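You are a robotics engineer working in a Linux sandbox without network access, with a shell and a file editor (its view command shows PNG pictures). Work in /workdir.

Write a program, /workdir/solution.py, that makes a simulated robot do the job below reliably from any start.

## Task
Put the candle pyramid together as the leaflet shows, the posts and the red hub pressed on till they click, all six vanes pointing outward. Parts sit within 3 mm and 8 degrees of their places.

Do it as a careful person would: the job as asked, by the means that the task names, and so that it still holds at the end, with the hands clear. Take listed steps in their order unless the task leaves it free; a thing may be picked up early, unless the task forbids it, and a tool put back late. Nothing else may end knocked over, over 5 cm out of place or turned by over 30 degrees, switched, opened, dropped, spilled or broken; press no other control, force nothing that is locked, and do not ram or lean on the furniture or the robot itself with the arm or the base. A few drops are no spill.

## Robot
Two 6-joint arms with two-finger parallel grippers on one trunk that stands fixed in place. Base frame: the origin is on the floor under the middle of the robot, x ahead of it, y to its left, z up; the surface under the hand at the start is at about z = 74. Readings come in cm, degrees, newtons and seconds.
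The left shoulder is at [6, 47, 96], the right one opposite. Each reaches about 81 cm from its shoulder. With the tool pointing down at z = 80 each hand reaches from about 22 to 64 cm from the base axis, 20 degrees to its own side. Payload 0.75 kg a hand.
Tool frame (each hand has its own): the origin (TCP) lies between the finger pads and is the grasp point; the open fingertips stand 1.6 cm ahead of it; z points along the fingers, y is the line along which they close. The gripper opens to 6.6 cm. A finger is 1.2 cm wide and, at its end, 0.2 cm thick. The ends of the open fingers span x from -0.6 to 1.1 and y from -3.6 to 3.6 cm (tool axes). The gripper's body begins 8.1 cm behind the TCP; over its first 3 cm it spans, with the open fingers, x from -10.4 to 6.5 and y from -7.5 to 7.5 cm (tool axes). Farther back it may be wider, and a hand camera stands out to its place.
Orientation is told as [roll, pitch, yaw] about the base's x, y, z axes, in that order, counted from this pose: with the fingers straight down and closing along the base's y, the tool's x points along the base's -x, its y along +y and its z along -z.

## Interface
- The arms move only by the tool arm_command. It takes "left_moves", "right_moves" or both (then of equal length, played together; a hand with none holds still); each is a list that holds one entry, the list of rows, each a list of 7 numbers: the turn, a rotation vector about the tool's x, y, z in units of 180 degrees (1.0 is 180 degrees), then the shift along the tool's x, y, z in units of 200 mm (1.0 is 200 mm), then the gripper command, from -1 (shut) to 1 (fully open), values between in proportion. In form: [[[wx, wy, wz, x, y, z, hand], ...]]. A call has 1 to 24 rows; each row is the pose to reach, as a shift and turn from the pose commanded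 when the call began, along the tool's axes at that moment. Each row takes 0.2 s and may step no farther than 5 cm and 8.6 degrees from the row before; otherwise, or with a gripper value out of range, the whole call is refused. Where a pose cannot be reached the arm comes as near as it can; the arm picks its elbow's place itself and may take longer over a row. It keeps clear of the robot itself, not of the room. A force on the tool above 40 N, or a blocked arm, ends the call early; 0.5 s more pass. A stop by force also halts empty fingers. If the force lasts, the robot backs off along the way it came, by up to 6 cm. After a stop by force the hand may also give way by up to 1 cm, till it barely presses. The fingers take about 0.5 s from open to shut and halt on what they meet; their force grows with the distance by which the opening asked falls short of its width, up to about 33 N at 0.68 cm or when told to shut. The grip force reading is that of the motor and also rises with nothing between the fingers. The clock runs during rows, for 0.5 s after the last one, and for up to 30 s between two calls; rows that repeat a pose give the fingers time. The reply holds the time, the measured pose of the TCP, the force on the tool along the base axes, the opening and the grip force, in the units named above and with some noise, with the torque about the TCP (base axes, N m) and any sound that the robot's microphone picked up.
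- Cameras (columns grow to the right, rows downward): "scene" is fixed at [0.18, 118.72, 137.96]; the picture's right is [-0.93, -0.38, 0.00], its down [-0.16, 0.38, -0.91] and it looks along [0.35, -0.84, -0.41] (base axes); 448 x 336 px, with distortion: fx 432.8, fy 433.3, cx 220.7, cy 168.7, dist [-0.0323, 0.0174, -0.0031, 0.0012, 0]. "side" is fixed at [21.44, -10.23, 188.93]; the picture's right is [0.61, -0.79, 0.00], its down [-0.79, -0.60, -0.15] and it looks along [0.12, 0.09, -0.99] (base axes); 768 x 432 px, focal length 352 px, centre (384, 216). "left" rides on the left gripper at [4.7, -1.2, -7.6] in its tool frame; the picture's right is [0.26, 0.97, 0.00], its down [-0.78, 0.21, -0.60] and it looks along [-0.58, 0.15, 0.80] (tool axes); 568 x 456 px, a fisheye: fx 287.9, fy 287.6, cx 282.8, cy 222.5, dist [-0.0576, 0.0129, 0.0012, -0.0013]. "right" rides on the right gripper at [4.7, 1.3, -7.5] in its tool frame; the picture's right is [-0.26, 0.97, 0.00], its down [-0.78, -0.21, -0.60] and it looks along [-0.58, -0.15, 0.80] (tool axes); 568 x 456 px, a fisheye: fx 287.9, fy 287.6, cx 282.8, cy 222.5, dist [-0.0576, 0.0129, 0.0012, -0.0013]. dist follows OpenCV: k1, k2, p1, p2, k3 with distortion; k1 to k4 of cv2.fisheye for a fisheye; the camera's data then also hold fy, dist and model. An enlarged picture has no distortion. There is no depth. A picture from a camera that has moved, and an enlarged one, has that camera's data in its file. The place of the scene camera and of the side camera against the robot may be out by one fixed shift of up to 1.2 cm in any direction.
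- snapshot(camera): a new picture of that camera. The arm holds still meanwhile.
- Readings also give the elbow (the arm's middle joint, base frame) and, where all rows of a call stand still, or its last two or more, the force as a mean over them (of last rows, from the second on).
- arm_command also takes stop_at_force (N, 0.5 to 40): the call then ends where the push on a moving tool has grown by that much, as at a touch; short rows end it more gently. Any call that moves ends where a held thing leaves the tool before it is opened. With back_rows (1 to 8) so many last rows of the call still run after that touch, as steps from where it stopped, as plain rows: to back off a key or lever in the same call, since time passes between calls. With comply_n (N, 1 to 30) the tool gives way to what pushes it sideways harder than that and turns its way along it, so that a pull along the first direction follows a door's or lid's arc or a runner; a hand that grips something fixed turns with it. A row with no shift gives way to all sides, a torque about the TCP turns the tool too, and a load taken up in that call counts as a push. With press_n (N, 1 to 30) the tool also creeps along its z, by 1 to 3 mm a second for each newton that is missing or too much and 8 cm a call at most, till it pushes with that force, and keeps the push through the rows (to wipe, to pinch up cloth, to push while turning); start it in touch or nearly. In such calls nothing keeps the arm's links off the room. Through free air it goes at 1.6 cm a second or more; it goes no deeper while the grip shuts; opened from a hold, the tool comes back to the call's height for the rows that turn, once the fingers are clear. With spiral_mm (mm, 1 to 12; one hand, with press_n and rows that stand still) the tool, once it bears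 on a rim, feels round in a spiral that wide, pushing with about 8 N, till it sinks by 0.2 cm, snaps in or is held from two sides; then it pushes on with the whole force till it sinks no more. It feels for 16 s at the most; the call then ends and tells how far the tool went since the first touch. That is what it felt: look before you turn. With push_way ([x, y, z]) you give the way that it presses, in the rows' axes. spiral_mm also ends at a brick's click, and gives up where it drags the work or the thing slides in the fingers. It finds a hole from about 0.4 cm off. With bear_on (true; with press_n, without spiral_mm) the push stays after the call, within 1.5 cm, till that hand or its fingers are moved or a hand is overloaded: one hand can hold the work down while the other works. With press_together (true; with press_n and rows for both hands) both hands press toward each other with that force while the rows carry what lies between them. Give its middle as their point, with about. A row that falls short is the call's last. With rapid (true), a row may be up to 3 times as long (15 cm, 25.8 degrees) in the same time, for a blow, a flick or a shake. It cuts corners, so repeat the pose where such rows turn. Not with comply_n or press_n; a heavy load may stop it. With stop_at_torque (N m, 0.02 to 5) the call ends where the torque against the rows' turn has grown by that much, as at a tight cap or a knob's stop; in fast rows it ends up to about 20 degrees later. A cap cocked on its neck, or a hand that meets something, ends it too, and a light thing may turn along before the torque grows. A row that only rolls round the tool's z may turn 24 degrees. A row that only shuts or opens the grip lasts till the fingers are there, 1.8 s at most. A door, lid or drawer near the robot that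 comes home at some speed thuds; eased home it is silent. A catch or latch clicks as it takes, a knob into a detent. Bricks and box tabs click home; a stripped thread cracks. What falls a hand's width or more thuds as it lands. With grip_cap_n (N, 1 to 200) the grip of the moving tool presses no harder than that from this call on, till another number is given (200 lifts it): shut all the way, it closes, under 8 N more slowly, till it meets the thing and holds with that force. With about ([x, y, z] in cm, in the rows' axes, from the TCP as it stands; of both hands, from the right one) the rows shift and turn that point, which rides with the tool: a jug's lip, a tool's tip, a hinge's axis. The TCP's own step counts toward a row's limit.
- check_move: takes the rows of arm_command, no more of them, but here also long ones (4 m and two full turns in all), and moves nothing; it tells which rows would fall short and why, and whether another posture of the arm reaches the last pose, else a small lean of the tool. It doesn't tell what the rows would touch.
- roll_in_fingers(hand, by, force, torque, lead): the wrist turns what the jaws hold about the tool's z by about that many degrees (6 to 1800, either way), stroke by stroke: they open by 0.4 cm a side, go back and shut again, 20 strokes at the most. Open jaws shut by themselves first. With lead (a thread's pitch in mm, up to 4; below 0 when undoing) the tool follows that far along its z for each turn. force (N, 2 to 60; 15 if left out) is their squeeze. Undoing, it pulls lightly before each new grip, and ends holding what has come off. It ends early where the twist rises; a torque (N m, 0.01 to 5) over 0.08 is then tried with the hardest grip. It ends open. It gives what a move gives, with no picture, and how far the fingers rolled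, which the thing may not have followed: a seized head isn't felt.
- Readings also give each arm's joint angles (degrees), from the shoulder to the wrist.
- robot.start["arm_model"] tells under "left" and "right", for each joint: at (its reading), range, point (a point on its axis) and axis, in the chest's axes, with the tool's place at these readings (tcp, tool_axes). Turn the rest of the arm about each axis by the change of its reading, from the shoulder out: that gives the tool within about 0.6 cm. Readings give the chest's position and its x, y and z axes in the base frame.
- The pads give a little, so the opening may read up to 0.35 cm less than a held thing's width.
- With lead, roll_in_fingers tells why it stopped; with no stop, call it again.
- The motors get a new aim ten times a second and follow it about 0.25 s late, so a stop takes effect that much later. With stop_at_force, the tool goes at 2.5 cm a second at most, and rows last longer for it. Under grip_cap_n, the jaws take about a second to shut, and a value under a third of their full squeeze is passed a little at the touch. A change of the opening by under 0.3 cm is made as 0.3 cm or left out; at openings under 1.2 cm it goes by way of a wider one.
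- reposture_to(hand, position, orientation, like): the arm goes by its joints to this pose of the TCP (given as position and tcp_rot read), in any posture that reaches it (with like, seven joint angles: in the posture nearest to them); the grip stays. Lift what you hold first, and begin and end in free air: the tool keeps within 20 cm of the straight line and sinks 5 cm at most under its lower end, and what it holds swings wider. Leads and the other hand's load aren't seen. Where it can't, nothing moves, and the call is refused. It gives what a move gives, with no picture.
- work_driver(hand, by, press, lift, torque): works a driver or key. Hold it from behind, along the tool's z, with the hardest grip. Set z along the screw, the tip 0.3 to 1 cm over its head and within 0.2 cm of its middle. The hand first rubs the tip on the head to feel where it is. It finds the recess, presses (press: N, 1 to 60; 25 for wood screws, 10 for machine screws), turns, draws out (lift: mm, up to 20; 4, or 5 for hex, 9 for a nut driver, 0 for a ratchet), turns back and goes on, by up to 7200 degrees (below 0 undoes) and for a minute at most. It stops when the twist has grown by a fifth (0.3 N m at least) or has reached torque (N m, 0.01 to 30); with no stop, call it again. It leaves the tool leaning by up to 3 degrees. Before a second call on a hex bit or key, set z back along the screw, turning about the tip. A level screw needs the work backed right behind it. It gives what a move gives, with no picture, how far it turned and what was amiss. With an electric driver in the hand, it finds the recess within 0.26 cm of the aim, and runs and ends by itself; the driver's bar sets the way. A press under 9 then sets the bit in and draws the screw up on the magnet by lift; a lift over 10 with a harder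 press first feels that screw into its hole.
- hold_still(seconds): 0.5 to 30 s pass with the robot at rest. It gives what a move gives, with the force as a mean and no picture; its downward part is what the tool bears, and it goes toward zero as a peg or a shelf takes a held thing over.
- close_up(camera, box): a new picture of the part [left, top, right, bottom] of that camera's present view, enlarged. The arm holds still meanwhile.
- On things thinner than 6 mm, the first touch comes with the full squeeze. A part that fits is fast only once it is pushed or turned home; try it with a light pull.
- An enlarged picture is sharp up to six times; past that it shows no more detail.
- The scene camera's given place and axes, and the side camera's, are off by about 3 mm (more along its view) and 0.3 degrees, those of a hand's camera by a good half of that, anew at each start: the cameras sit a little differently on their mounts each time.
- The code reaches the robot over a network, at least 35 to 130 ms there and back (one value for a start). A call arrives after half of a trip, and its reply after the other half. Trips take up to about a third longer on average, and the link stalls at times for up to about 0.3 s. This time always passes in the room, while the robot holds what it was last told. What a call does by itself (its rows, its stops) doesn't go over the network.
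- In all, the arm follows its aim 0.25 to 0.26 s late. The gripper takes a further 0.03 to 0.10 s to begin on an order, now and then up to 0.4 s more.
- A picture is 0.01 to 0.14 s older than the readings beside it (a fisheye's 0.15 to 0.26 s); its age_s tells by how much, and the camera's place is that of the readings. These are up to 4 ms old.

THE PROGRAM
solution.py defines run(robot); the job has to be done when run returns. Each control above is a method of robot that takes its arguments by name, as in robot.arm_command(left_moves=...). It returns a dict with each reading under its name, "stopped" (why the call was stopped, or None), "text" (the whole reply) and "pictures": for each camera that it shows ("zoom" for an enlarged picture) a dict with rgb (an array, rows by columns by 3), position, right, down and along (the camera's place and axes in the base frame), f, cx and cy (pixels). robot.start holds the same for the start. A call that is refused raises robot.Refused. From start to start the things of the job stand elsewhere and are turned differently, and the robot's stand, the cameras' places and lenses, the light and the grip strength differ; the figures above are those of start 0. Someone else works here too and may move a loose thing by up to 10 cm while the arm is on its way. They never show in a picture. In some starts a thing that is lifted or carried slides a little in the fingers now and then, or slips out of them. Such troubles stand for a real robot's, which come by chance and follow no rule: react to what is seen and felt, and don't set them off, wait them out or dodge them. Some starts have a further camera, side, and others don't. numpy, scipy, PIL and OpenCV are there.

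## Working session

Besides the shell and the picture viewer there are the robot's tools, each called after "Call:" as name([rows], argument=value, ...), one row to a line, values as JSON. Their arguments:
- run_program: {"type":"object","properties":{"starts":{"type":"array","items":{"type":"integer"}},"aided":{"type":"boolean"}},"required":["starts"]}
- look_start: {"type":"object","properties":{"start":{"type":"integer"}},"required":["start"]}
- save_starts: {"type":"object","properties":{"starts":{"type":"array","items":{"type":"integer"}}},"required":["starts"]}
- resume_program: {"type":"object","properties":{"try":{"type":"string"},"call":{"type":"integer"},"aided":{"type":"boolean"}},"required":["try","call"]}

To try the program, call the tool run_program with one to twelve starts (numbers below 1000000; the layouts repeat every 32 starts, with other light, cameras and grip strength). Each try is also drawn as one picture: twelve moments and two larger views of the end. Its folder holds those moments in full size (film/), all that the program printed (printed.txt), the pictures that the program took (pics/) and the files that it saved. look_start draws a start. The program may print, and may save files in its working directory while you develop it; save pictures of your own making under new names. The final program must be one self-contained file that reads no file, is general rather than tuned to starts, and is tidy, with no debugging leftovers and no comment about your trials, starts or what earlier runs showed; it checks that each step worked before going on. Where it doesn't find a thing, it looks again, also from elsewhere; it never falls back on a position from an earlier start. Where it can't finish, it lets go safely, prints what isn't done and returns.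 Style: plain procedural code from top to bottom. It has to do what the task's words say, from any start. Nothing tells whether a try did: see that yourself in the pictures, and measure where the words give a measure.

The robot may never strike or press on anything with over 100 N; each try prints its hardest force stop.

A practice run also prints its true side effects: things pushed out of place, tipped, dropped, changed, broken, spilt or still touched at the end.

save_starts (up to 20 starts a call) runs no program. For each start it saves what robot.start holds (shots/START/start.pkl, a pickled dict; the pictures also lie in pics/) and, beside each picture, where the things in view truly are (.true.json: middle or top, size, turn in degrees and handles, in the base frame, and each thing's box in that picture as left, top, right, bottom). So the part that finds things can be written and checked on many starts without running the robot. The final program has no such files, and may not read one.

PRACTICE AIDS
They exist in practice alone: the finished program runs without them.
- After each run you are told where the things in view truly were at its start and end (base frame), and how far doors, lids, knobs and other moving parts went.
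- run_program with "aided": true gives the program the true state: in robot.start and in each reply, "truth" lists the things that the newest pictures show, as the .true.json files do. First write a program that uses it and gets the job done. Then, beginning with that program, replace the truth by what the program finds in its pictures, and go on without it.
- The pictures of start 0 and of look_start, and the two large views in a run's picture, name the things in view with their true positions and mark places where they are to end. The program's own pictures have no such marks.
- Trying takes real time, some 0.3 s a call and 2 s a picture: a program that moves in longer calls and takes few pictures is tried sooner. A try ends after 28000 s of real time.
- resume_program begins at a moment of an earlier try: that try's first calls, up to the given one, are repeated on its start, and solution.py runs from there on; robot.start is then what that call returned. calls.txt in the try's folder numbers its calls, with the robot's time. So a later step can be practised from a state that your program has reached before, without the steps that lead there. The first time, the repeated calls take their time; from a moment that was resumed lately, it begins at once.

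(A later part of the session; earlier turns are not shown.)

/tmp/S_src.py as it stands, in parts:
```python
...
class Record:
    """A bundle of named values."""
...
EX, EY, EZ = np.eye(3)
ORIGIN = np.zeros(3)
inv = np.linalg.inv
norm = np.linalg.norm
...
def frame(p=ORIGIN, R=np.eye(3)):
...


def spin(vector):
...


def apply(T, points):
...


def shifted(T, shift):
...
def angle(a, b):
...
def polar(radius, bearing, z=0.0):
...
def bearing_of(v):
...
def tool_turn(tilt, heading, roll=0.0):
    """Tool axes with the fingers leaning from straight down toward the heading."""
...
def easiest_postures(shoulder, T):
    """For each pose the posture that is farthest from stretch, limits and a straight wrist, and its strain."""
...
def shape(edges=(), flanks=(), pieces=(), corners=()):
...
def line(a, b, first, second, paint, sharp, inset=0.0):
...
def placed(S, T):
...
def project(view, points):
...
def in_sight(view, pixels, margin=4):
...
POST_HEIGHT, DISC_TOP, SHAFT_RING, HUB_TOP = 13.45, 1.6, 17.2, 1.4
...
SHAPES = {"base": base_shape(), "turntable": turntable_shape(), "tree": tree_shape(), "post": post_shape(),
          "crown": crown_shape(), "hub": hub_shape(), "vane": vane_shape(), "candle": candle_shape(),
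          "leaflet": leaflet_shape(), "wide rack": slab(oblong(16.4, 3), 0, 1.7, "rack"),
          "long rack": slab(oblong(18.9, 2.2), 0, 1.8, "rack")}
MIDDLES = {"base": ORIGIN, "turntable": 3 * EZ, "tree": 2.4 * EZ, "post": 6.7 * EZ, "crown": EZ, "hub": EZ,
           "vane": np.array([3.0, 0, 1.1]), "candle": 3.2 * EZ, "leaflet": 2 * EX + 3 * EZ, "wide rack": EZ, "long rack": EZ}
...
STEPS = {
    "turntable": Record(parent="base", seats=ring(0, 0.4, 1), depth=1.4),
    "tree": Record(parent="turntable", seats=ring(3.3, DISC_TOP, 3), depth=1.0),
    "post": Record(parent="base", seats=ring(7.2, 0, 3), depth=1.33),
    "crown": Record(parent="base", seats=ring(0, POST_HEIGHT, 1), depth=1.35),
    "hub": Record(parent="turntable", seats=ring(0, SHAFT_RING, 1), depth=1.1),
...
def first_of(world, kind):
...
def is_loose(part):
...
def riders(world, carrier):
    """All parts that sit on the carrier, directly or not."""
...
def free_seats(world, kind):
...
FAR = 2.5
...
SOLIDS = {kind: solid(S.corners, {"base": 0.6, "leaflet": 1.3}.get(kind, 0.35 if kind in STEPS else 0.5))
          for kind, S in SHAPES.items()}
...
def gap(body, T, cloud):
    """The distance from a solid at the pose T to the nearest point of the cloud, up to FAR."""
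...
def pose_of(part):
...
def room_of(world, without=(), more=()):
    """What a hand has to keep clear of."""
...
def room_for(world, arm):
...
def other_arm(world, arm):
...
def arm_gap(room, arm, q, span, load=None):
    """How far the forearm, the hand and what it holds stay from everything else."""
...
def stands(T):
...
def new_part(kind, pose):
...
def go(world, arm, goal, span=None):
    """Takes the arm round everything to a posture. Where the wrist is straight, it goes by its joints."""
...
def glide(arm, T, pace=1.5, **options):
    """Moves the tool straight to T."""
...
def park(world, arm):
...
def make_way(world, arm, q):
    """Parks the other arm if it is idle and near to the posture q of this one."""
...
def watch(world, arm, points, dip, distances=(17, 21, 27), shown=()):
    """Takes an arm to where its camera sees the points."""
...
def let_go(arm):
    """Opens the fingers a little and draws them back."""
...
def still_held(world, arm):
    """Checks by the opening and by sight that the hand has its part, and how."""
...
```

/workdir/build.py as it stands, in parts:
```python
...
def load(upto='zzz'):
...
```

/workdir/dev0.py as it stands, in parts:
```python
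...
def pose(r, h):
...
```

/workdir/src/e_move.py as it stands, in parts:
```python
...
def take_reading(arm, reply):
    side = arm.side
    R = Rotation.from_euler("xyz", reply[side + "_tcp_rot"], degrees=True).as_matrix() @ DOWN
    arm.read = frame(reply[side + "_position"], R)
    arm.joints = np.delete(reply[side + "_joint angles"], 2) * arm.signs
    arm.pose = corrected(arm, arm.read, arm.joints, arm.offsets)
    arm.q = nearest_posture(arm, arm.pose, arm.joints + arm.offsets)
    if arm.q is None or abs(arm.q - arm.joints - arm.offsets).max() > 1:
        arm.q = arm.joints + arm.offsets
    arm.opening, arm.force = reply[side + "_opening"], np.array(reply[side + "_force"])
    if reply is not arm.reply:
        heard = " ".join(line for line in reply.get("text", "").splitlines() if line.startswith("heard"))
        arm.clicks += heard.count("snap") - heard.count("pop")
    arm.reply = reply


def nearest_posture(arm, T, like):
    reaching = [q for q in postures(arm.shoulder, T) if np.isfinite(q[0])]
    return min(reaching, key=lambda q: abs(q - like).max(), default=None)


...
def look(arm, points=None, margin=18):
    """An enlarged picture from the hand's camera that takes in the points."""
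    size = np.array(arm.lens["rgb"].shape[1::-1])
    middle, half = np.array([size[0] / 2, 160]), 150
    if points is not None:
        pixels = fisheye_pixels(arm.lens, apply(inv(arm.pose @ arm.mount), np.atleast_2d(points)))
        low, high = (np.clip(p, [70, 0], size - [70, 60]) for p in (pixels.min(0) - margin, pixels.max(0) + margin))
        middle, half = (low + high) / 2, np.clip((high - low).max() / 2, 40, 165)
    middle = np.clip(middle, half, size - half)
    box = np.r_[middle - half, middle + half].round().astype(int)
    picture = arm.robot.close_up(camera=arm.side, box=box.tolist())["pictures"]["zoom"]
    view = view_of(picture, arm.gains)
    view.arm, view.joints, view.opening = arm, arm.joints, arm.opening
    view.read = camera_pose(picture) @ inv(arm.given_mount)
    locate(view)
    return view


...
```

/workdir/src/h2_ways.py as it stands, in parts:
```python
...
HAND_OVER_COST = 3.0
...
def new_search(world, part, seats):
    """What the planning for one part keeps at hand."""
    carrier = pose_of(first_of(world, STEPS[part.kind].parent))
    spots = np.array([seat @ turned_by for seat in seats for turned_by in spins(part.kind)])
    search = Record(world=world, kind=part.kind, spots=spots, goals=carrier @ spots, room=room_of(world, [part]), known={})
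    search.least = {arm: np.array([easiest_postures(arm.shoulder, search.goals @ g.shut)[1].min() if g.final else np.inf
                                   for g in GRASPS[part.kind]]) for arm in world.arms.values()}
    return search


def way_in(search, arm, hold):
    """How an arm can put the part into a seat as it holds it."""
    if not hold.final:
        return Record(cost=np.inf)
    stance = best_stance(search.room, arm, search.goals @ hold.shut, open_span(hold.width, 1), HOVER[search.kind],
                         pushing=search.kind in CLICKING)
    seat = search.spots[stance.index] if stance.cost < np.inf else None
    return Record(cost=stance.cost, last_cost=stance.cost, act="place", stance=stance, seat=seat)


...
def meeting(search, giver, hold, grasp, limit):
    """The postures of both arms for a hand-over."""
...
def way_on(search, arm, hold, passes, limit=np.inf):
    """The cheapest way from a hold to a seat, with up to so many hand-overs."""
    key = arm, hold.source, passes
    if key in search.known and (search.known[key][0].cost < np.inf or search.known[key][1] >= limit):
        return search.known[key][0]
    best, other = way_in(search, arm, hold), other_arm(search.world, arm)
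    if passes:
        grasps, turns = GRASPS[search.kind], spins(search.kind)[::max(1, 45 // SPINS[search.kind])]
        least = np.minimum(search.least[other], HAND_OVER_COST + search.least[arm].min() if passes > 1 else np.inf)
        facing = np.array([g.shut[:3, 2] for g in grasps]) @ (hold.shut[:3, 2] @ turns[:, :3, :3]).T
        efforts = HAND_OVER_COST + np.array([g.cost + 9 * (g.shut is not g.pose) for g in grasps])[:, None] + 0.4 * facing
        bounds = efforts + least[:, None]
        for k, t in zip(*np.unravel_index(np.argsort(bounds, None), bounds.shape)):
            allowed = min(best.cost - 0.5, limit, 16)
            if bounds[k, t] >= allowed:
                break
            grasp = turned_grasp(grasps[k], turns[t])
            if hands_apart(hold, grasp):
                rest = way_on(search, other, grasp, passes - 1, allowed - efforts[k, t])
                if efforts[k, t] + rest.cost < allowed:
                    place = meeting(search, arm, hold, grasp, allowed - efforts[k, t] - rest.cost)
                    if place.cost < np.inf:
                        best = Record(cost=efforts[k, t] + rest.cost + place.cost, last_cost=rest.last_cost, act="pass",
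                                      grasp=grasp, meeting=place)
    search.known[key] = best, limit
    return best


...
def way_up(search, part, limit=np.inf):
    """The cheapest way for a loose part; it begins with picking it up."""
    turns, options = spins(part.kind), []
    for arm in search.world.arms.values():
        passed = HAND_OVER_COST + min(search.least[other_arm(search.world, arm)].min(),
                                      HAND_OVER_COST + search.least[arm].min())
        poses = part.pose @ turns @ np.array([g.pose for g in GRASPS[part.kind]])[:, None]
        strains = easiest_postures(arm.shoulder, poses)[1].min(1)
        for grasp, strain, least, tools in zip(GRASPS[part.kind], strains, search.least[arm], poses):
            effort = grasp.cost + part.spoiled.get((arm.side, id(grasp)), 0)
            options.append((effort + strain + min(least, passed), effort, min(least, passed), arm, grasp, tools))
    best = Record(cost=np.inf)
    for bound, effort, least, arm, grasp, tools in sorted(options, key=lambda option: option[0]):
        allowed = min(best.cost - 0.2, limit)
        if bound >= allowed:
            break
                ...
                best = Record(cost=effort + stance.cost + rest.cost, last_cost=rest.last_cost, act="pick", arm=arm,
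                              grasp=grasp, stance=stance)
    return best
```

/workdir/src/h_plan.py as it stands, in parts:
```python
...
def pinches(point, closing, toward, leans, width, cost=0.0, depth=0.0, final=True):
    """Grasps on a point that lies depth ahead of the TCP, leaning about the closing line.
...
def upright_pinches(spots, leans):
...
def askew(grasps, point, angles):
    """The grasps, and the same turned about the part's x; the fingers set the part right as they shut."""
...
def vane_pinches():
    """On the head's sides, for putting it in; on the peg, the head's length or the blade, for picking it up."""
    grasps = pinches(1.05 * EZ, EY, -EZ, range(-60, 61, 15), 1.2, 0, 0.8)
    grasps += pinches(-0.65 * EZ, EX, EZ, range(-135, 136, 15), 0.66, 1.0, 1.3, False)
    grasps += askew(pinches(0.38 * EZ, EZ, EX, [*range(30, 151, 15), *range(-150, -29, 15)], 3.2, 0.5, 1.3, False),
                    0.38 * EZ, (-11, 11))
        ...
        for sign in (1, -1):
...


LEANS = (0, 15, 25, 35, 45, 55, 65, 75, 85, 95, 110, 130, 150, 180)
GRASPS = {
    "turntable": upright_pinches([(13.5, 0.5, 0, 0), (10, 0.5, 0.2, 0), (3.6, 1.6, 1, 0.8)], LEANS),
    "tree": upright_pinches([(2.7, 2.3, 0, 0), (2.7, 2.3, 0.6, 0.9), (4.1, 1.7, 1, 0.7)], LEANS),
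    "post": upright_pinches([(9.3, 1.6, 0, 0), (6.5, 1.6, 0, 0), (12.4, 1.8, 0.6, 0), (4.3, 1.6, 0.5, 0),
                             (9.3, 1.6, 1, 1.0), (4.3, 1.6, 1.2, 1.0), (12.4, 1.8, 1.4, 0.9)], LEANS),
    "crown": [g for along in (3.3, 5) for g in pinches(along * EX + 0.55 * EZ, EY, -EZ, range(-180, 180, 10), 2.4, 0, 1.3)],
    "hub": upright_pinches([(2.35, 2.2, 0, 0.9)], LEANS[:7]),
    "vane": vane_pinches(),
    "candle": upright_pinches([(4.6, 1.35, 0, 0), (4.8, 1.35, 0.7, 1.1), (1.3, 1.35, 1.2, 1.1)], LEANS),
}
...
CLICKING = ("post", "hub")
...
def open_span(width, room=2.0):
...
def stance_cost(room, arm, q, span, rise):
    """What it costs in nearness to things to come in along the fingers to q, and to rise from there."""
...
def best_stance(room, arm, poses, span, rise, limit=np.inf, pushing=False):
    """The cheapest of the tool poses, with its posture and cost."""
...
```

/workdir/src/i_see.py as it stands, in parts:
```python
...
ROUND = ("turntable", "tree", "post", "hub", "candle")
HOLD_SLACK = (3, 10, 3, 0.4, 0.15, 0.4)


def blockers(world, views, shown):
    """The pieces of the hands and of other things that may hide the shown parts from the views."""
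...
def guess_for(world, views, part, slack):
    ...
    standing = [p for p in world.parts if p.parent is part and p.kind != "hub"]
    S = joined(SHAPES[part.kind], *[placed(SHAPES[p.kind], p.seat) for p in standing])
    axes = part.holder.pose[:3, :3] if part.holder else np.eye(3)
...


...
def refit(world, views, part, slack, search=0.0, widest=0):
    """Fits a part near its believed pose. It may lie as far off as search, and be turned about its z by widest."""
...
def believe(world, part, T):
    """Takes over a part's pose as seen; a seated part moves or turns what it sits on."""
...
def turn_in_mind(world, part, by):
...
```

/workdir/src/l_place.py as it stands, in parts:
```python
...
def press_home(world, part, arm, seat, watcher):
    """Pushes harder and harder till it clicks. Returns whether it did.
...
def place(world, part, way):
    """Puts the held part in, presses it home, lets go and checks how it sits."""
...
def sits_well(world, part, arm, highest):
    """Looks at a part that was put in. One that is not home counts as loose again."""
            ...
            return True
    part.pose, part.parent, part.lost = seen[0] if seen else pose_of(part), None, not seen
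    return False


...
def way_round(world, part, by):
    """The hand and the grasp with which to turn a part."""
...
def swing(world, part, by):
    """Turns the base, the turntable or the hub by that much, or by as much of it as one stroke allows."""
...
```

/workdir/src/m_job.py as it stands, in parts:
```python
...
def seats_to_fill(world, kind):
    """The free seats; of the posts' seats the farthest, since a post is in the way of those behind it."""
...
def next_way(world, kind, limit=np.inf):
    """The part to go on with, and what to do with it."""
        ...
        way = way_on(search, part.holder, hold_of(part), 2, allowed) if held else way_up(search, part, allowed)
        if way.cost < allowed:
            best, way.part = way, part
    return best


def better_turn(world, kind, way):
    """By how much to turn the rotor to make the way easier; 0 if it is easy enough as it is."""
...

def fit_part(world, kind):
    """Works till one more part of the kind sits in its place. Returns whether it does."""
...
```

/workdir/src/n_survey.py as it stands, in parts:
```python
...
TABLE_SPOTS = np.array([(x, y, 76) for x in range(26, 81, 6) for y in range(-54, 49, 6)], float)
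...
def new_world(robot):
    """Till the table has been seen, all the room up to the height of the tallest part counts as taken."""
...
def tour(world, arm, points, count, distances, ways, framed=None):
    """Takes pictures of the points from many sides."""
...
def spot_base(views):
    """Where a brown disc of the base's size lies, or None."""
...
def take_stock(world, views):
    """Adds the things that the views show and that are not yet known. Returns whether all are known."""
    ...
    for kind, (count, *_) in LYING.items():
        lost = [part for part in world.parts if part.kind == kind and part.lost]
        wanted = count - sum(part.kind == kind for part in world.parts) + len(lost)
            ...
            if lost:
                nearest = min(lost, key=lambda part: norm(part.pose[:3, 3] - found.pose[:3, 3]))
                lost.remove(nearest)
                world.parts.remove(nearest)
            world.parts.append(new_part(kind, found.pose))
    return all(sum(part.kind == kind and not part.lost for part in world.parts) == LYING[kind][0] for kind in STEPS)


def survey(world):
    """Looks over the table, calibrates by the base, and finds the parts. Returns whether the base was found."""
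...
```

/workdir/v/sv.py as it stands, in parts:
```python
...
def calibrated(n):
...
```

```bash
cd /workdir && git init -q 2>/dev/null; printf 'runs\nshots\nv/*.pkl\nv/*.png\nv/l1\nv/l3\n__pycache__\npics\nstart0\n' > .gitignore; git add -A >/dev/null 2>&1; git -c user.name=a -c user.email=a@b commit -qm "finder, survey" ; git log --oneline | head -3
git mv src/m_job.py src/p_job.py 2>/dev/null || mv src/m_job.py src/p_job.py
cat > src/o_mend.py <<'E'


# ------------------------------------------------------------ when things go wrong

def free_arms(world, spot):
    return sorted((arm for arm in world.arms.values() if not arm.load), key=lambda arm: norm(arm.shoulder - spot))


def views_of(views, part):
    """The nearest views that have the part in them."""
    spot = apply(pose_of(part), MIDDLES[part.kind])
    showing = [view for view in views if in_sight(view, project(view, spot), 25)]
    return sorted(showing, key=lambda view: norm(view.pose[:3, 3] - spot))[:6]


def find_base_again(world, views):
    base, spot = first_of(world, "base"), spot_base(views)
    if spot is not None:
        base.pose = shifted(base.pose, (spot - base.pose)[:3, 3] * [1, 1, 0])
        found = refit(world, views_of(views, base), base, (1, 1, 8, 1, 1, 0.2), 0, 60)
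        if found.sure:
            base.pose, base.lost = found.pose, False


def check_known(world, views):
    """Fits the known parts in the views. Loose ones that are gone count as lost; returns the doubtful seated ones."""
    base, doubtful = first_of(world, "base"), []
    if base.lost:
        find_base_again(world, views)
    for part in [base] + riders(world, base) + [p for p in world.parts if is_loose(p) and p.kind in STEPS and not p.lost]:
        seeing = views_of(views, part)
        if len(seeing) < 2:
            continue
        carries = part.kind in ("base", "turntable", "hub") and not is_loose(part)
        found = refit(world, seeing, part, (4, 4, 6, 0.5, 0.5, 0.4), 0, 180 * carries * (part is not base))
        if found.count < 60:
            continue
        off = norm(apply(found.pose, found.pivot) - apply(pose_of(part), found.pivot))
        there = found.score > 0.33 and off < (0.45 if part.parent else 2)
        if there and (carries or is_loose(part)):
            believe(world, part, found.pose)
        part.lost = not there and not part.parent
        if part.parent and not there:
            doubtful.append(part)
    return doubtful


def look_closer(world, parts):
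    """Looks at seated parts from near by; those that are not home count as loose again."""
    for part in parts:
        points = apply(pose_of(part), [ORIGIN, MIDDLES[part.kind]])
        arms = free_arms(world, points[0])
        watcher = next((arm for arm in arms if part.parent and watch(world, arm, points, 35, (20, 25, 31), [part])), None)
        if watcher:
            sits_well(world, part, watcher, 0.35)


def look_for_lost(world):
    """Looks for what is lost: near where it was, then farther round. What stays lost is forgotten."""
    spots = np.array([pose_of(part)[:3, 3] for part in world.parts if part.lost] or [TABLE_SPOTS.mean(0)])
    apart = norm((TABLE_SPOTS[:, None] - spots)[..., :2], axis=2).min(1)
    views, ways, world.unknown = [], [], 8
    for radius, count in ((14, 4), (28, 6), (200, 10)):
        if any(part.lost for part in world.parts) or radius > 100:
            for arm in free_arms(world, spots[0])[:1 if radius < 20 else 2]:
                views += tour(world, arm, TABLE_SPOTS[apart < radius], count, (26, 42), [])
            look_closer(world, check_known(world, views))
            if take_stock(world, views) and not any(part.lost for part in world.parts):
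                break
    world.parts, world.unknown = [part for part in world.parts if not (part.lost and is_loose(part))], 0
    for part in world.parts:
        part.lost = False


def set_down(world, arm):
    """Lays the held part on a free spot of the mat. Returns whether it did."""
    part, room, count = arm.load, room_for(world, arm), 3000
    turns = np.array([tool_turn(*a) for a in world.chance.uniform((-10, -180, -180), (70, 180, 180), (count, 3))])
    poses = np.array([frame(ORIGIN, R @ part.grip[:3, :3]) for R in turns])
    poses[:, :2, 3] = world.chance.uniform(world.mat[0] + 8, np.minimum(world.mat[1] - 8, 62), (count, 2))
    poses[:, 2, 3] = world.table + 0.25 - (poses[:, 2, :3] @ SOLIDS[part.kind].corners.T).min(1)
    tools = poses @ inv(part.grip)
    q, strain = easiest_postures(arm.shoulder, tools)
    costs = strain + poses[:, 2, :3] @ MIDDLES[part.kind] + poses[:, 2, 3] + norm(tools[:, :3, 3] - arm.pose[:3, 3], axis=1) / 40
    for k in np.argsort(costs)[:np.isfinite(costs).sum()]:
        if gap(SOLIDS[part.kind], poses[k], room.cloud) >= FAR and stance_cost(room, arm, q[k], open_span(arm.opening), 4) < 1.5:
            if not go(world, arm, nearest_posture(arm, shifted(tools[k], 4 * EZ), q[k])) or glide(arm, tools[k], 1.0, free=False):
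                return False
            part.pose, part.holder, part.lost, arm.load = pose_of(part), None, True, None
            let_go(arm)
            return True
    return False


def missing_clicks(world):
    seated = sum(part.kind in CLICKING and part.parent is not None for part in world.parts)
    return seated - sum(arm.clicks for arm in world.arms.values())


def press_again(world, post):
    """Presses on the crown over a post, with shut fingers."""
    crown = first_of(world, "crown")
    spots = np.array([post.seat @ frame([-1.0, 0, POST_HEIGHT + 1.0]) if norm(post.seat[:2, 3]) else post.seat])
    point = apply(pose_of(post.parent), post.seat[:3, 3] * 0.87 + (POST_HEIGHT + 1) * EZ)
    turns = [tool_turn(tilt, heading) for tilt in (0, 10, 20, 30) for heading in range(-180, 180, 15)]
    poses = np.array([frame(point + 0.4 * EZ - 1.6 * R[:, 2], R) for R in turns])
    stances = [(best_stance(room_of(world), arm, poses, 0, 3, pushing=True), arm) for arm in free_arms(world, point)]
    stance, arm = min(stances, key=lambda pair: pair[0].cost)
    if stance.cost < np.inf:
        make_way(world, arm, stance.q)
        if go(world, arm, nearest_posture(arm, shifted(stance.pose, 3 * EZ), stance.q), 0):
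            if not glide(arm, shifted(stance.pose, -0.4 * EZ), 0.7, free=False):
                press_home(world, post, arm, post.seat, arm)
            glide(arm, shifted(arm.pose, 3 * EZ), 1.0, free=False)


def inspect(world):
    """Looks at the finished pyramid from all round. Returns whether every part is still in its place."""
    base = first_of(world, "base")
    points = apply(base.pose, [polar(8, bearing, z) for bearing in range(0, 360, 60) for z in (3, 19)])
    views = [view for arm in world.arms.values() for view in tour(world, arm, points, 4, (27, 40), [])]
    look_closer(world, check_known(world, views))
    return not any(free_seats(world, kind) for kind in STEPS)
E
python3 - <<'E'
p='/workdir/src/o_mend.py'; s=open(p).read()
s=s.replace('''    crown = first_of(world, "crown")
    spots = np.array([post.seat @ frame([-1.0, 0, POST_HEIGHT + 1.0]) if norm(post.seat[:2, 3]) else post.seat])
''','')
s=s.replace("    views, ways, world.unknown = [], [], 8\n","    views, world.unknown = [], 8\n")
open(p,'w').write(s)
p='/workdir/src/p_job.py'; s=open(p).read()
a=s.index('def fit_part')
s=s[:a]+'''def work_on(world, kind):
    """Takes the next step toward one more part of the kind in its place."""
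    if not any(part.kind == kind and not part.parent for part in world.parts):
        return look_for_lost(world)
    way = next_way(world, kind)
    by = better_turn(world, kind, way)
    if by:
        swing(world, first_of(world, STEPS[kind].parent), by)
    elif way.cost < np.inf:
        if not {"pick": pick, "pass": hand_over, "place": place}[way.act](world, way.part, way):
            way.part.spoiled[way.key] = way.part.spoiled.get(way.key, 0) + 0.8
    elif not any(arm.load and set_down(world, arm) for arm in world.arms.values()):
        for part in world.parts:
            part.lost = part.kind == kind and is_loose(part)


def cup_strain(world, base_pose):
    """How hard it is for the hands to get at the three cups from the side."""
    tools = np.array([frame(polar(8.8, 0, 4.8), tool_turn(75, heading)) for heading in (160, 180, 200)])
    return sum(min(easiest_postures(arm.shoulder, base_pose @ spin(a * EZ) @ tools)[1].min(initial=10)
                   for arm in world.arms.values()) for a in (60, 180, 300))


def turn_base(world):
    """Turns the bare base so that no cup lies behind the pyramid, where no hand would get at it."""
    base = first_of(world, "base")
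    for _ in range(4):
        costs = {by: cup_strain(world, base.pose @ spin(by * EZ)) + abs(by) / 40 for by in range(-60, 61, 5)}
        by = min(costs, key=costs.get)
        if costs[by] < costs[0] - 1.5:
            swing(world, base, by)
        if base.lost:
            look_for_lost(world)


def assemble(world):
    """Works through the leaflet till all is in place, or till many steps in a row have led nowhere."""
    most, idle = 0, 0
    while idle < 24:
        try:
            for arm in world.arms.values():
                if arm.load:
                    still_held(world, arm)
            if any(part.lost for part in world.parts):
                look_for_lost(world)
            kinds = [arm.load.kind for arm in world.arms.values() if arm.load] + [k for k in STEPS if free_seats(world, k)]
            if kinds:
                work_on(world, kinds[0])
            elif inspect(world):
                return
        except world.robot.Refused as refusal:
            print("A move was refused:", refusal)
            for arm in world.arms.values():
                arm.aim = None
        seated = len(riders(world, first_of(world, "base")))
        most, idle = max(most, seated), 0 if seated > most else idle + 1


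def finish(world):
    """Lays down what is still held, takes the hands away and tells what is not done."""
    for arm in world.arms.values():
        if arm.load and not any(set_down(world, arm) for _ in range(3)):
            print("The", arm.side, "hand found no room to lay down the", arm.load.kind)
    for arm in 2 * list(world.arms.values()):
        park(world, arm)
    undone = [f"{len(free_seats(world, kind))} x {kind}" for kind in STEPS if free_seats(world, kind)]
    undone += [f"{missing_clicks(world)} x click"] * (missing_clicks(world) > 0)
    print("Not done: " + ", ".join(undone) if undone else "The pyramid is put together.")


def run(robot):
    world = new_world(robot)
    if survey(world):
        turn_base(world)
        assemble(world)
    else:
        print("The base was not found.")
    finish(world)
'''
s=s.replace('''        if way.cost < allowed:
            best, way.part = way, part
''','''        if way.cost < allowed:
            best, way.part = way, part
''')
open(p,'w').write(s)

p='/workdir/src/h2_ways.py'; s=open(p).read()
s=s.replace("room=room_of(world, [part]), known={})","room=room_of(world, [part]), known={},\n                    spoiled=part.spoiled)")
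s=s.replace('''    seat = search.spots[stance.index] if stance.cost < np.inf else None
    return Record(cost=stance.cost, last_cost=stance.cost, act="place", stance=stance, seat=seat)''','''    seat, key = search.spots[stance.index] if stance.cost < np.inf else None, (arm.side, "place")
    return Record(cost=stance.cost + search.spoiled.get(key, 0), last_cost=stance.cost, act="place", stance=stance, seat=seat,
                  key=key)''')
s=s.replace('''        efforts = HAND_OVER_COST + np.array([g.cost + 9 * (g.shut is not g.pose) for g in grasps])[:, None] + 0.4 * facing
''','''        costs = [g.cost + 9 * (g.shut is not g.pose) + search.spoiled.get((other.side, k), 0) for k, g in enumerate(grasps)]
        efforts = HAND_OVER_COST + np.array(costs)[:, None] + 0.4 * facing
''')
s=s.replace("grasp=grasp, meeting=place)","grasp=grasp, meeting=place, key=(other.side, k))")
s=s.replace('''        for grasp, strain, least, tools in zip(GRASPS[part.kind], strains, search.least[arm], poses):
            effort = grasp.cost + part.spoiled.get((arm.side, id(grasp)), 0)
            options.append((effort + strain + min(least, passed), effort, min(least, passed), arm, grasp, tools))
''','''        for k, (grasp, least) in enumerate(zip(GRASPS[part.kind], np.minimum(search.least[arm], passed))):
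            effort = grasp.cost + search.spoiled.get((arm.side, k), 0)
            options.append((effort + strains[k] + least, effort, least, arm, k, poses[k]))
''')
s=s.replace("for bound, effort, least, arm, grasp, tools in sorted(options, key=lambda option: option[0]):\n        allowed = min(best.cost - 0.2, limit)","for bound, effort, least, arm, k, tools in sorted(options, key=lambda option: option[0]):\n        grasp, allowed = GRASPS[part.kind][k], min(best.cost - 0.2, limit)")
s=s.replace("grasp=grasp, stance=stance)\n","grasp=grasp, stance=stance, key=(arm.side, k))\n")
open(p,'w').write(s)

p='/workdir/src/n_survey.py'; s=open(p).read()
s=s.replace('''                nearest = min(lost, key=lambda part: norm(part.pose[:3, 3] - found.pose[:3, 3]))
                lost.remove(nearest)
                world.parts.remove(nearest)
            world.parts.append(new_part(kind, found.pose))
''','''                lost.sort(key=lambda part: norm(part.pose[:3, 3] - found.pose[:3, 3]))
                part = lost.pop(0)
                part.pose, part.lost = found.pose, False
            else:
                world.parts.append(new_part(kind, found.pose))
''').replace("if part.kind == kind and part.lost]","if part.kind == kind and part.lost and is_loose(part)]")
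open(p,'w').write(s)

p='/workdir/src/l_place.py'; s=open(p).read()
s=s.replace('''    part.pose, part.parent, part.lost = seen[0] if seen else pose_of(part), None, not seen
    return False
''','''    for rider in riders(world, part)[::-1]:
        rider.pose, rider.parent, rider.lost = pose_of(rider), None, True
    part.pose, part.parent, part.lost = seen[0] if seen else pose_of(part), None, not seen
    return False
''')
open(p,'w').write(s)

p='/workdir/src/e_move.py'; s=open(p).read()
s=s.replace('''    if reply is not arm.reply:
        heard = " ".join(line for line in reply.get("text", "").splitlines() if line.startswith("heard"))
        arm.clicks += heard.count("snap") - heard.count("pop")
    arm.reply = reply
''','''    if reply is not arm.reply:
        listen(arm, reply)
    arm.reply = reply


def listen(arm, reply):
    """Counts the parts that are heard to click in, less those that are heard to come out."""
    heard = " ".join(line for line in reply.get("text", "").splitlines() if line.startswith("heard"))
    arm.clicks += heard.count("snap") - heard.count("pop")
''')
s=s.replace('''    picture = arm.robot.close_up(camera=arm.side, box=box.tolist())["pictures"]["zoom"]
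''','''    reply = arm.robot.close_up(camera=arm.side, box=box.tolist())
    listen(arm, reply)
    picture = reply["pictures"]["zoom"]
''')
open(p,'w').write(s)

p='/workdir/src/i_see.py'; s=open(p).read()
s=s.replace('''HOLD_SLACK = (3, 10, 3, 0.4, 0.15, 0.4)
''','''HOLD_SLACK = (3, 10, 3, 0.4, 0.15, 0.4)
# A seated vane's blade has play, so its head alone tells how the hub stands.
STEADY = {**SHAPES, "vane": shape([SHAPES["vane"].edges[SHAPES["vane"].edges[:, 0] < 1]], [], SHAPES["vane"].pieces)}
''').replace("*[placed(SHAPES[p.kind], p.seat) for p in standing]","*[placed(STEADY[p.kind], p.seat) for p in standing]")
open(p,'w').write(s)

p='/workdir/src/h_plan.py'; s=open(p).read()
s=s.replace('''    grasps = pinches(1.05 * EZ, EY, -EZ, range(-60, 61, 15), 1.2, 0, 0.8)
''','''    grasps = askew(pinches(1.05 * EZ, EY, -EZ, range(-60, 61, 15), 1.2, 0, 0.8), 1.05 * EZ, (-25, -13, 13, 25))
''').replace("3.2, 0.5, 1.3, False)","3.2, 1.5, 1.3, False)")
s=s.replace('''    "hub": upright_pinches([(2.35, 2.2, 0, 0.9)], LEANS[:7]),
''','''    "hub": upright_pinches([(2.35, 2.2, 0, 0.9)], LEANS[:7])
    + askew(pinches(3.3 * EY + 0.7 * EZ, EZ, -EY, (-40, 0, 40), 1.4, 1, 0.6, False), 3.3 * EY + 0.7 * EZ, (-20, 20)),
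''')
open(p,'w').write(s)
E
sed -i 's/^def source(upto=.zzz.):/def source(upto="zzz"):/' build.py
cat > v/t9.py <<'E'
# planner coverage on detected worlds
from sv import *
import os
def detected(n):
    W,V=calibrated(n); W.parts=[new_part('base',W.base)]; fn='/tmp/det%d.pkl'%n
    if not os.path.exists(fn):
        take_stock(W,V); pickle.dump((W.mat,[(p.kind,p.pose) for p in W.parts]),open(fn,'wb'))
    W.mat,ps=pickle.load(open(fn,'rb')); W.parts=[new_part(*p) for p in ps]; W.unknown=0; W.fixtures=np.zeros((0,3))
    return W
if __name__=='__main__':
  print({k:len(g) for k,g in GRASPS.items()})
  for n in map(int,sys.argv[1:]):
    W=detected(n); base=W.parts[0]
    costs={by: cup_strain(W,base.pose@spin(by*EZ))+abs(by)/40 for by in range(-60,61,5)}; by=min(costs,key=costs.get)
    print('start',n,base.pose[:2,3],'turn',by,'%.1f %.1f'%(costs[by],costs[0]))
    if costs[by]<costs[0]-1.5: w=way_round(W,base,by); print('   way round',w.cost); turn_in_mind(W,base,by)
    for kind,step in STEPS.items():
        while free_seats(W,kind):
            t=time.time(); w=next_way(W,kind); by=better_turn(W,kind,w); txt=''
            if by: turn_in_mind(W,first_of(W,step.parent),by); txt='(%.1f) swing %d '%(w.cost,by); w=next_way(W,kind)
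            if np.isinf(w.cost): print('  ',kind,'NO WAY','%.1fs'%(time.time()-t)); part=[p for p in W.parts if p.kind==kind and is_loose(p)][0]; part.seat=free_seats(W,kind)[0]
            else:
                part=w.part; s=new_search(W,part,seats_to_fill(W,kind)); t=time.time()-t
                arm,g=w.arm,w.grasp; txt+='%s pick tilt %d'%(arm.side,angle(w.stance.pose[:3,2],-EZ))+' w%.1f c%.1f'%(g.width,w.stance.cost)
                for p in (2,1,0):
                    o=way_on(s,arm,g,p)
                    if o.act=='place': txt+=' place tilt %d cost %.1f'%(angle(o.stance.pose[:3,2],-EZ),o.cost); break
                    txt+=' pass(%.1f w%.1f)'%(o.meeting.cost,o.grasp.width); arm,g=other_arm(W,arm),o.grasp
                print('  ',kind,part.pose[:2,3].round(),'%.1f'%w.cost,txt,'%.0fs'%t); part.seat=o.seat
            part.parent=first_of(W,step.parent)
E
(./py v/t9.py 3 > /tmp/o2.txt 2>&1 &) ; time ./py v/t9.py 0 2>&1 | tail -50; sleep 20; cat /tmp/o2.txt
```

```text
{'turntable': 43, 'tree': 84, 'post': 155, 'crown': 112, 'hub': 28, 'vane': 378, 'candle': 84}
start 0 [46.34  4.34] turn 5 4.2 11.4
   way round 0.19346593152602262
   turntable [55. 23.] 0.0 left pick tilt 25 w0.5 c0.0 place tilt 25 cost 0.0 0s
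   tree [40. 28.] 1.0 left pick tilt 54 w2.3 c0.6 place tilt 54 cost 0.4 2s
   tree [41. 41.] 1.2 left pick tilt 45 w2.3 c0.6 place tilt 45 cost 0.6 1s
   tree [29. 32.] 3.7 left pick tilt 54 w1.7 c0.8 place tilt 54 cost 1.9 6s
   post [36. 42.] 3.1 left pick tilt 24 w1.8 c0.1 place tilt 24 cost 1.6 8s
   post [36. 36.] 0.0 left pick tilt 0 w1.6 c0.0 place tilt 0 cost 0.0 0s
   post [36. 31.] 1.9 left pick tilt 15 w1.6 c0.0 place tilt 14 cost 1.9 1s
   crown [53. 41.] 0.7 left pick tilt 0 w2.4 c0.6 place tilt 0 cost 0.1 0s
   hub [ 28. -15.] 2.3 left pick tilt 25 w2.2 c1.7 place tilt 24 cost 0.6 0s
   vane [ 35. -42.] 4.4 right pick tilt 47 w0.2 c0.4 pass(0.2 w1.2) place tilt 14 cost 0.7 1s
   vane [ 49. -37.] 5.0 right pick tilt 47 w0.2 c0.2 pass(0.1 w1.2) place tilt 29 cost 1.6 3s
   vane [ 62. -25.] 5.3 right pick tilt 47 w0.2 c0.9 pass(0.1 w1.2) place tilt 29 cost 1.1 2s
   vane [ 69. -35.] 4.9 (8.9) swing -30 right pick tilt 29 w0.8 c0.3 pass(0.2 w1.2) place tilt 14 cost 0.8 7s
   vane [ 50. -25.] 8.7 right pick tilt 9 w1.8 c1.0 pass(0.3 w0.2) pass(0.2 w1.2) place tilt 29 cost 1.0 1s
   vane NO WAY 1.9s
   candle [ 34. -37.] 0.8 right pick tilt 64 w1.4 c0.5 place tilt 65 cost 0.2 1s
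   candle [ 34. -32.] 0.7 right pick tilt 64 w1.4 c0.4 place tilt 65 cost 0.3 0s
   candle [ 34. -26.] 6.7 right pick tilt 55 w1.4 c0.1 pass(0.1 w1.4) place tilt 65 cost 1.8 7sbash: git: command not found
bash: git: command not found

real	1m9.976s
user	1m6.652s
sys	0m0.738s
```

```bash
cd /workdir && rm -f .gitignore; mkdir -p /tmp/bak && tar czf /tmp/bak/src_$(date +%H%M).tgz src v/*.py; sleep 45; cat /tmp/o2.txt; ps aux | grep t9 | head -3
```

```text
agent     5331  0.0  0.0   4320  2672 ?        S    00:18   0:00 grep t9
```

```bash
cd /workdir && python3 - <<'E'
p='/workdir/src/p_job.py'; s=open(p).read()
s=s.replace('''tool_turn(75, heading)) for heading in (160, 180, 200)])''','''tool_turn(tilt, heading))
                      for tilt in (65, 75, 85) for heading in (150, 165, 180, 195, 210)])''')
open(p,'w').write(s)
E
timeout 400 ./py -u -m cProfile -o /tmp/prof.out v/t9.py 1 | tail -30; ./py -c "
import pstats; pstats.Stats('/tmp/prof.out').sort_stats('tottime').print_stats(14)" | tail -20; cat /tmp/o2.txt
```

```text
{'turntable': 43, 'tree': 84, 'post': 155, 'crown': 112, 'hub': 28, 'vane': 378, 'candle': 84}
start 1 [46.58 -2.03] turn 0 1.6 1.6
   turntable [57. 18.] 0.0 left pick tilt 76 w0.5 c0.0 place tilt 95 cost 0.0 0s
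   tree [26. 15.] 1.0 left pick tilt 44 w2.3 c0.6 place tilt 44 cost 0.4 2s
   tree [31. 15.] 1.2 right pick tilt 35 w2.3 c0.3 place tilt 34 cost 0.3 2s
   tree [29. 24.] 1.0 (inf) swing 90 left pick tilt 45 w2.3 c0.6 place tilt 45 cost 0.4 13s
   post [35. 37.] 3.6 left pick tilt 75 w1.6 c0.2 place tilt 75 cost 3.4 7s
   post [35. 26.] 2.5 left pick tilt 35 w1.8 c0.4 place tilt 34 cost 1.5 3s
   post [35. 31.] 0.5 left pick tilt 15 w1.6 c0.0 place tilt 14 cost 0.5 0s
   crown [55. 36.] 1.1 left pick tilt 9 w2.4 c0.9 place tilt 9 cost 0.2 0s
   hub [ 31. -21.] 1.1 right pick tilt 24 w2.2 c0.4 place tilt 25 cost 0.7 0s
   vane [ 43. -24.] 1.7 right pick tilt 19 w1.8 c0.5 place tilt 14 cost 0.8 0s
   vane [ 52. -19.] 2.9 right pick tilt 31 w1.2 c1.4 place tilt 29 cost 1.5 2s
   vane [ 40. -38.] 3.0 right pick tilt 55 w1.2 c1.6 place tilt 44 cost 1.4 2s
   vane [ 65. -18.] 5.4 right pick tilt 29 w0.8 c0.3 pass(0.3 w1.2) place tilt 29 cost 1.2 1s
   vane [32.  2.] 6.2 (inf) swing -60 left pick tilt 30 w0.8 c0.9 pass(0.3 w1.2) place tilt 29 cost 1.4 11s
   vane NO WAY 0.6s
   candle [ 33. -42.] 0.8 right pick tilt 65 w1.4 c0.7 place tilt 65 cost 0.0 4s
   candle [ 33. -37.] 1.4 right pick tilt 75 w1.4 c0.6 place tilt 75 cost 0.0 2s
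   candle [ 33. -31.] 6.7 right pick tilt 45 w1.4 c0.0 pass(0.1 w1.4) place tilt 65 cost 1.9 9s
   Ordered by: internal time
   List reduced from 2666 to 14 due to restriction <14>

   ncalls  tottime  percall  cumtime  percall filename:lineno(function)
   110164   23.437    0.000   34.802    0.000 /tmp/S_src.py:973(gap)
   902127   14.881    0.000   14.881    0.000 {method 'reduce' of 'numpy.ufunc' objects}
    61351    4.191    0.000   10.122    0.000 /tmp/S_src.py:125(postures)
    22582    1.819    0.000   27.675    0.001 /tmp/S_src.py:1014(arm_gap)
   288461    1.778    0.000    1.778    0.000 {Rodrigues}
    39105    1.358    0.000    8.306    0.000 /tmp/S_src.py:143(easiest_postures)
   153656    1.329    0.000    1.506    0.000 /tmp/S_src.py:54(apply)
    10431    1.255    0.000    1.255    0.000 {built-in method numpy._core._multiarray_umath.c_einsum}
        1    1.066    1.066    2.704    2.704 /tmp/S_src.py:1452(paint_field)
      640    1.055    0.002    1.055    0.002 {warpPerspective}
     4708    0.850    0.000    3.720    0.001 /tmp/S_src.py:392(match_edges)


{'turntable': 43, 'tree': 84, 'post': 155, 'crown': 112, 'hub': 28, 'vane': 378, 'candle': 84}
start 3 [ 55.05 -11.19] turn 0 10.3 10.3
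   turntable [60.  8.] 2.1 left pick tilt 84 w0.5 c0.2 place tilt 85 cost 1.9 0s
   tree [ 40. -12.] 0.5 right pick tilt 55 w2.3 c0.0 place tilt 54 cost 0.5 1s
   tree [50.  4.] 1.4 right pick tilt 34 w2.3 c0.4 place tilt 35 cost 0.4 0s
   tree [35. 20.] 3.2 (inf) swing 90 left pick tilt 55 w2.3 c0.2 place tilt 54 cost 2.4 17s
   post [41. 16.] 3.7 left pick tilt 85 w1.8 c0.4 place tilt 85 cost 2.7 4s
   post [41. 27.] 4.2 left pick tilt 65 w1.6 c0.0 pass(0.0 w1.8) place tilt 25 cost 0.7 8s
   post [41. 21.] 2.5 left pick tilt 75 w1.6 c0.0 place tilt 75 cost 2.5 1s
   crown [58. 25.] 4.0 left pick tilt 9 w2.4 c0.6 pass(0.1 w2.4) place tilt 100 cost 0.8 0s
   hub [ 42. -32.] 1.2 right pick tilt 24 w2.2 c0.4 place tilt 25 cost 0.8 0s
   vane [ 52. -39.] 1.8 right pick tilt 19 w1.8 c0.7 place tilt 14 cost 0.7 0s
   vane [ 57. -44.] 3.2 right pick tilt 28 w1.2 c1.6 place tilt 29 cost 1.7 11s
   vane [ 34. -27.] 9.6 right pick tilt 42 w0.2 c0.7 pass(0.3 w0.7) pass(0.4 w1.2) place tilt 29 cost 1.1 7s
   vane [ 71. -50.] 9.9 (11.6) swing 30 right pick tilt 33 w0.8 c0.6 pass(0.3 w0.7) pass(0.4 w1.2) place tilt 29 cost 1.1 21s
   vane [ 52. -52.] 9.9 (inf) swing 90 right pick tilt 4 w0.7 c1.4 pass(0.3 w0.2) pass(0.1 w1.2) place tilt 14 cost 0.7 25s
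   vane NO WAY 0.9s
   candle [ 39. -41.] 0.7 right pick tilt 65 w1.4 c0.5 place tilt 65 cost 0.2 3s
   candle [ 38. -47.] 2.8 right pick tilt 75 w1.4 c0.7 place tilt 75 cost 1.4 9s
   candle NO WAY 15.2s
```

```bash
cd /workdir && cat > v/t10.py <<'E'
from t9 import *
def cls(g):
    y=g.shut[:3,1]; return 'side' if abs(y[1])>.99 else 'peg' if abs(y[0])>.99 else 'len' if abs(y[2])>.99 else 'blade'
for n in map(int,sys.argv[1:]):
    W=detected(n); print('start',n)
    for p in W.parts:
        if p.kind!='vane': continue
        room=room_of(W,[p]); best={}
        for arm in W.arms.values():
            G=GRASPS['vane']; poses=p.pose@np.array([g.pose for g in G]); q,st=easiest_postures(arm.shoulder,poses)
            for k in np.argsort(st):
                if np.isinf(st[k]): break
                g=G[k]; c=cls(g)+('*' if g.shut is not g.pose else '')
                if st[k]<best.get(c,(99,))[0]:
                    s=stance_cost(room,arm,q[k],open_span(g.width),3)
                    if st[k]+s<best.get(c,(99,))[0]: best[c]=(st[k]+s,arm.side[0],arm_gap(room,arm,q[k],open_span(g.width)))
        R=p.pose[:3,:3]; print('  ',p.pose[:3,3].round(1),'yaw %4d pitch %3d roll %4d'%(bearing_of(R[:,0]),90-angle(R[:,0],EZ),np.degrees(np.arctan2(R[2,1],R[2,2]))),' '.join('%s:%.1f%s(%.2f)'%(c,*v) for c,v in sorted(best.items())))
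E
(./py v/t10.py 4 5 6 7 > /tmp/o2.txt 2>&1 &) ; ./py v/t10.py 0 1 2 3; sleep 60; cat /tmp/o2.txt
```

```text
start 0
   [ 48.4 -17.4  74.6] yaw  153 pitch   5 roll  -77 
   [ 48.7 -36.5  74.6] yaw  -92 pitch   4 roll  -73 blade*:0.5r(0.47) len*:0.9r(0.19)
   [ 50.  -25.4  75.2] yaw -108 pitch  -3 roll  -33 side*:0.9r(0.30)
   [ 62.2 -24.7  74.6] yaw  -34 pitch   4 roll  -74 blade:0.9r(0.50) blade*:1.1r(0.34)
   [ 34.8 -42.4  74.6] yaw  -56 pitch   4 roll  -74 blade:0.4r(0.58) blade*:0.3r(0.47) len*:0.9r(0.17)
   [ 69.2 -34.7  74.6] yaw  -93 pitch   6 roll  -73 blade:2.1r(0.77) blade*:0.3r(0.72)
start 1
   [ 43.3 -23.6  75.2] yaw   80 pitch  -3 roll  -31 side:0.4r(0.49) side*:0.0r(1.08)
   [ 51.7 -19.   75.8] yaw  -89 pitch  -1 roll    1 side:0.5r(0.31) side*:1.5r(0.04)
   [ 39.7 -38.   75.2] yaw   36 pitch  -1 roll  -32 side:0.6r(0.31) side*:0.0r(0.90)
   [ 64.7 -18.3  74.6] yaw -105 pitch   4 roll  -75 blade*:0.3r(0.48)
   [32.   2.3 74.5] yaw   99 pitch   4 roll  -74 blade:1.6l(0.15) blade*:0.4l(0.39) len*:1.2l(0.10)
   [ 73.3 -31.3  74.6] yaw   -5 pitch   4 roll  -73 
start 2
   [ 57.  -29.9  76.1] yaw -151 pitch  -6 roll  147 peg:0.1r(1.92)
   [ 53.7 -26.2  75.2] yaw    8 pitch  -1 roll  -31 
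   [ 39.7 -38.7  74.6] yaw  -80 pitch   4 roll  -74 blade*:1.1r(0.23) peg:1.3r(0.05)
   [ 29.8 -18.2  74.6] yaw   36 pitch   4 roll  -74 blade:0.4r(0.44) blade*:0.3r(0.46) len*:0.9r(0.16) peg:1.4r(0.05)
   [ 36.8 -52.   74.6] yaw  166 pitch   4 roll  -74 blade:2.5r(0.07) blade*:0.8r(0.40) len*:0.9r(0.17)
   [ 70.9 -32.1  74.7] yaw -102 pitch   8 roll  -72 blade:1.9r(0.04) blade*:0.3r(0.94)
start 3
   [ 66.5 -37.1  74.6] yaw  132 pitch   4 roll  -75 
   [ 51.9 -39.5  75.2] yaw -115 pitch  -2 roll  -33 side*:0.1r(0.65)
   [ 33.7 -26.6  74.7] yaw  -97 pitch   8 roll  -89 blade:0.3r(0.89) blade*:0.1r(1.16) len:0.6r(0.27) peg:1.0r(0.14)
   [ 57.  -43.7  75.8] yaw  -90 pitch  -1 roll    0 side:0.7r(0.27)
   [ 51.8 -51.6  74.6] yaw -146 pitch   4 roll  -74 blade:3.6r(0.07) blade*:0.6r(0.32) len*:1.3r(0.05) peg:1.4r(0.04)
   [ 70.7 -50.2  74.4] yaw  159 pitch   8 roll  -87 blade*:0.4r(0.46)
start 4
   [ 54.4 -44.5  75.3] yaw  103 pitch  -1 roll  -33 side:1.1r(0.26) side*:0.1r(0.91)
   [ 46.8 -24.1  75.9] yaw  -89 pitch  -1 roll    0 blade*:0.6r(1.41) side:0.6r(0.28)
   [ 52.4 -27.6  75.3] yaw   66 pitch  -3 roll  -32 side*:0.7r(0.23)
   [ 39.9 -38.6  75.9] yaw  -89 pitch  -1 roll    0 blade*:0.1r(0.68) side:0.7r(0.27) side*:1.4r(0.05)
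   [ 35.5 -32.5  74.7] yaw   90 pitch   4 roll  -74 len*:0.9r(0.20) peg:2.6r(0.09)
   [ 54.5 -50.5  74.8] yaw  171 pitch   4 roll  -75 blade*:0.1r(0.62) len*:0.5r(0.29) peg:1.2r(0.14)
start 5
   [ 64.  -24.9  74.6] yaw  145 pitch   4 roll  -75 
   [ 44.6 -14.3  75.8] yaw  -90 pitch  -1 roll    0 blade*:0.7r(0.97) side:0.5r(0.33) side*:1.3r(0.08)
   [ 51.6 -14.3  75.9] yaw  -90 pitch  -2 roll    0 side:0.6r(0.36)
   [ 48.  -34.1  74.6] yaw  138 pitch   4 roll  -74 len*:0.9r(0.18) peg:1.7r(0.06)
   [ 58.6 -28.9  75.9] yaw  -90 pitch  -2 roll    1 side:0.5r(0.38) side*:1.1r(0.12)
   [ 69.9 -38.9  74.7] yaw  -10 pitch   4 roll  -74 blade*:3.7r(0.37) len*:2.9r(0.07)
start 6
   [ 34.6 -38.8  74.6] yaw -107 pitch   4 roll  -75 
   [ 39.9 -24.7  75.9] yaw  -90 pitch  -1 roll    0 blade*:0.1r(0.87) side:0.6r(0.29) side*:1.1r(0.12)
   [ 61.1 -48.7  74.8] yaw   56 pitch   3 roll  -73 len*:1.4r(0.15) peg:1.9r(0.08)
   [ 46.9 -24.7  75.9] yaw  -90 pitch  -1 roll    0 blade*:0.5r(1.32) side:0.7r(0.26)
   [ 60.  -33.3  74.6] yaw   12 pitch   4 roll  -74 blade*:1.6r(0.14)
   [ 52.3 -51.1  74.6] yaw  124 pitch   8 roll  -88 blade:0.1r(0.76) blade*:0.1r(0.89) len:1.3r(0.06)
start 7
   [ 39.2 -38.   74.7] yaw -116 pitch   4 roll  -74 len*:1.4r(0.04) peg:1.3r(0.05)
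   [ 44.  -19.1  75.9] yaw  -89 pitch  -1 roll    0 blade*:0.3r(0.88) side:0.5r(0.33) side*:1.2r(0.08)
   [ 51.  -19.   75.9] yaw  -89 pitch  -1 roll    0 side:0.5r(0.34)
   [ 58. -19.  76.] yaw  -89 pitch  -2 roll    0 side:1.3r(0.20) side*:1.2r(0.12)
   [ 65.  -35.8  74.8] yaw  165 pitch   8 roll  -89 len:0.9r(0.19)
   [ 28.9 -37.3  74.7] yaw  -98 pitch   8 roll  -89 blade*:2.6r(0.06) peg:1.0r(0.16)
```

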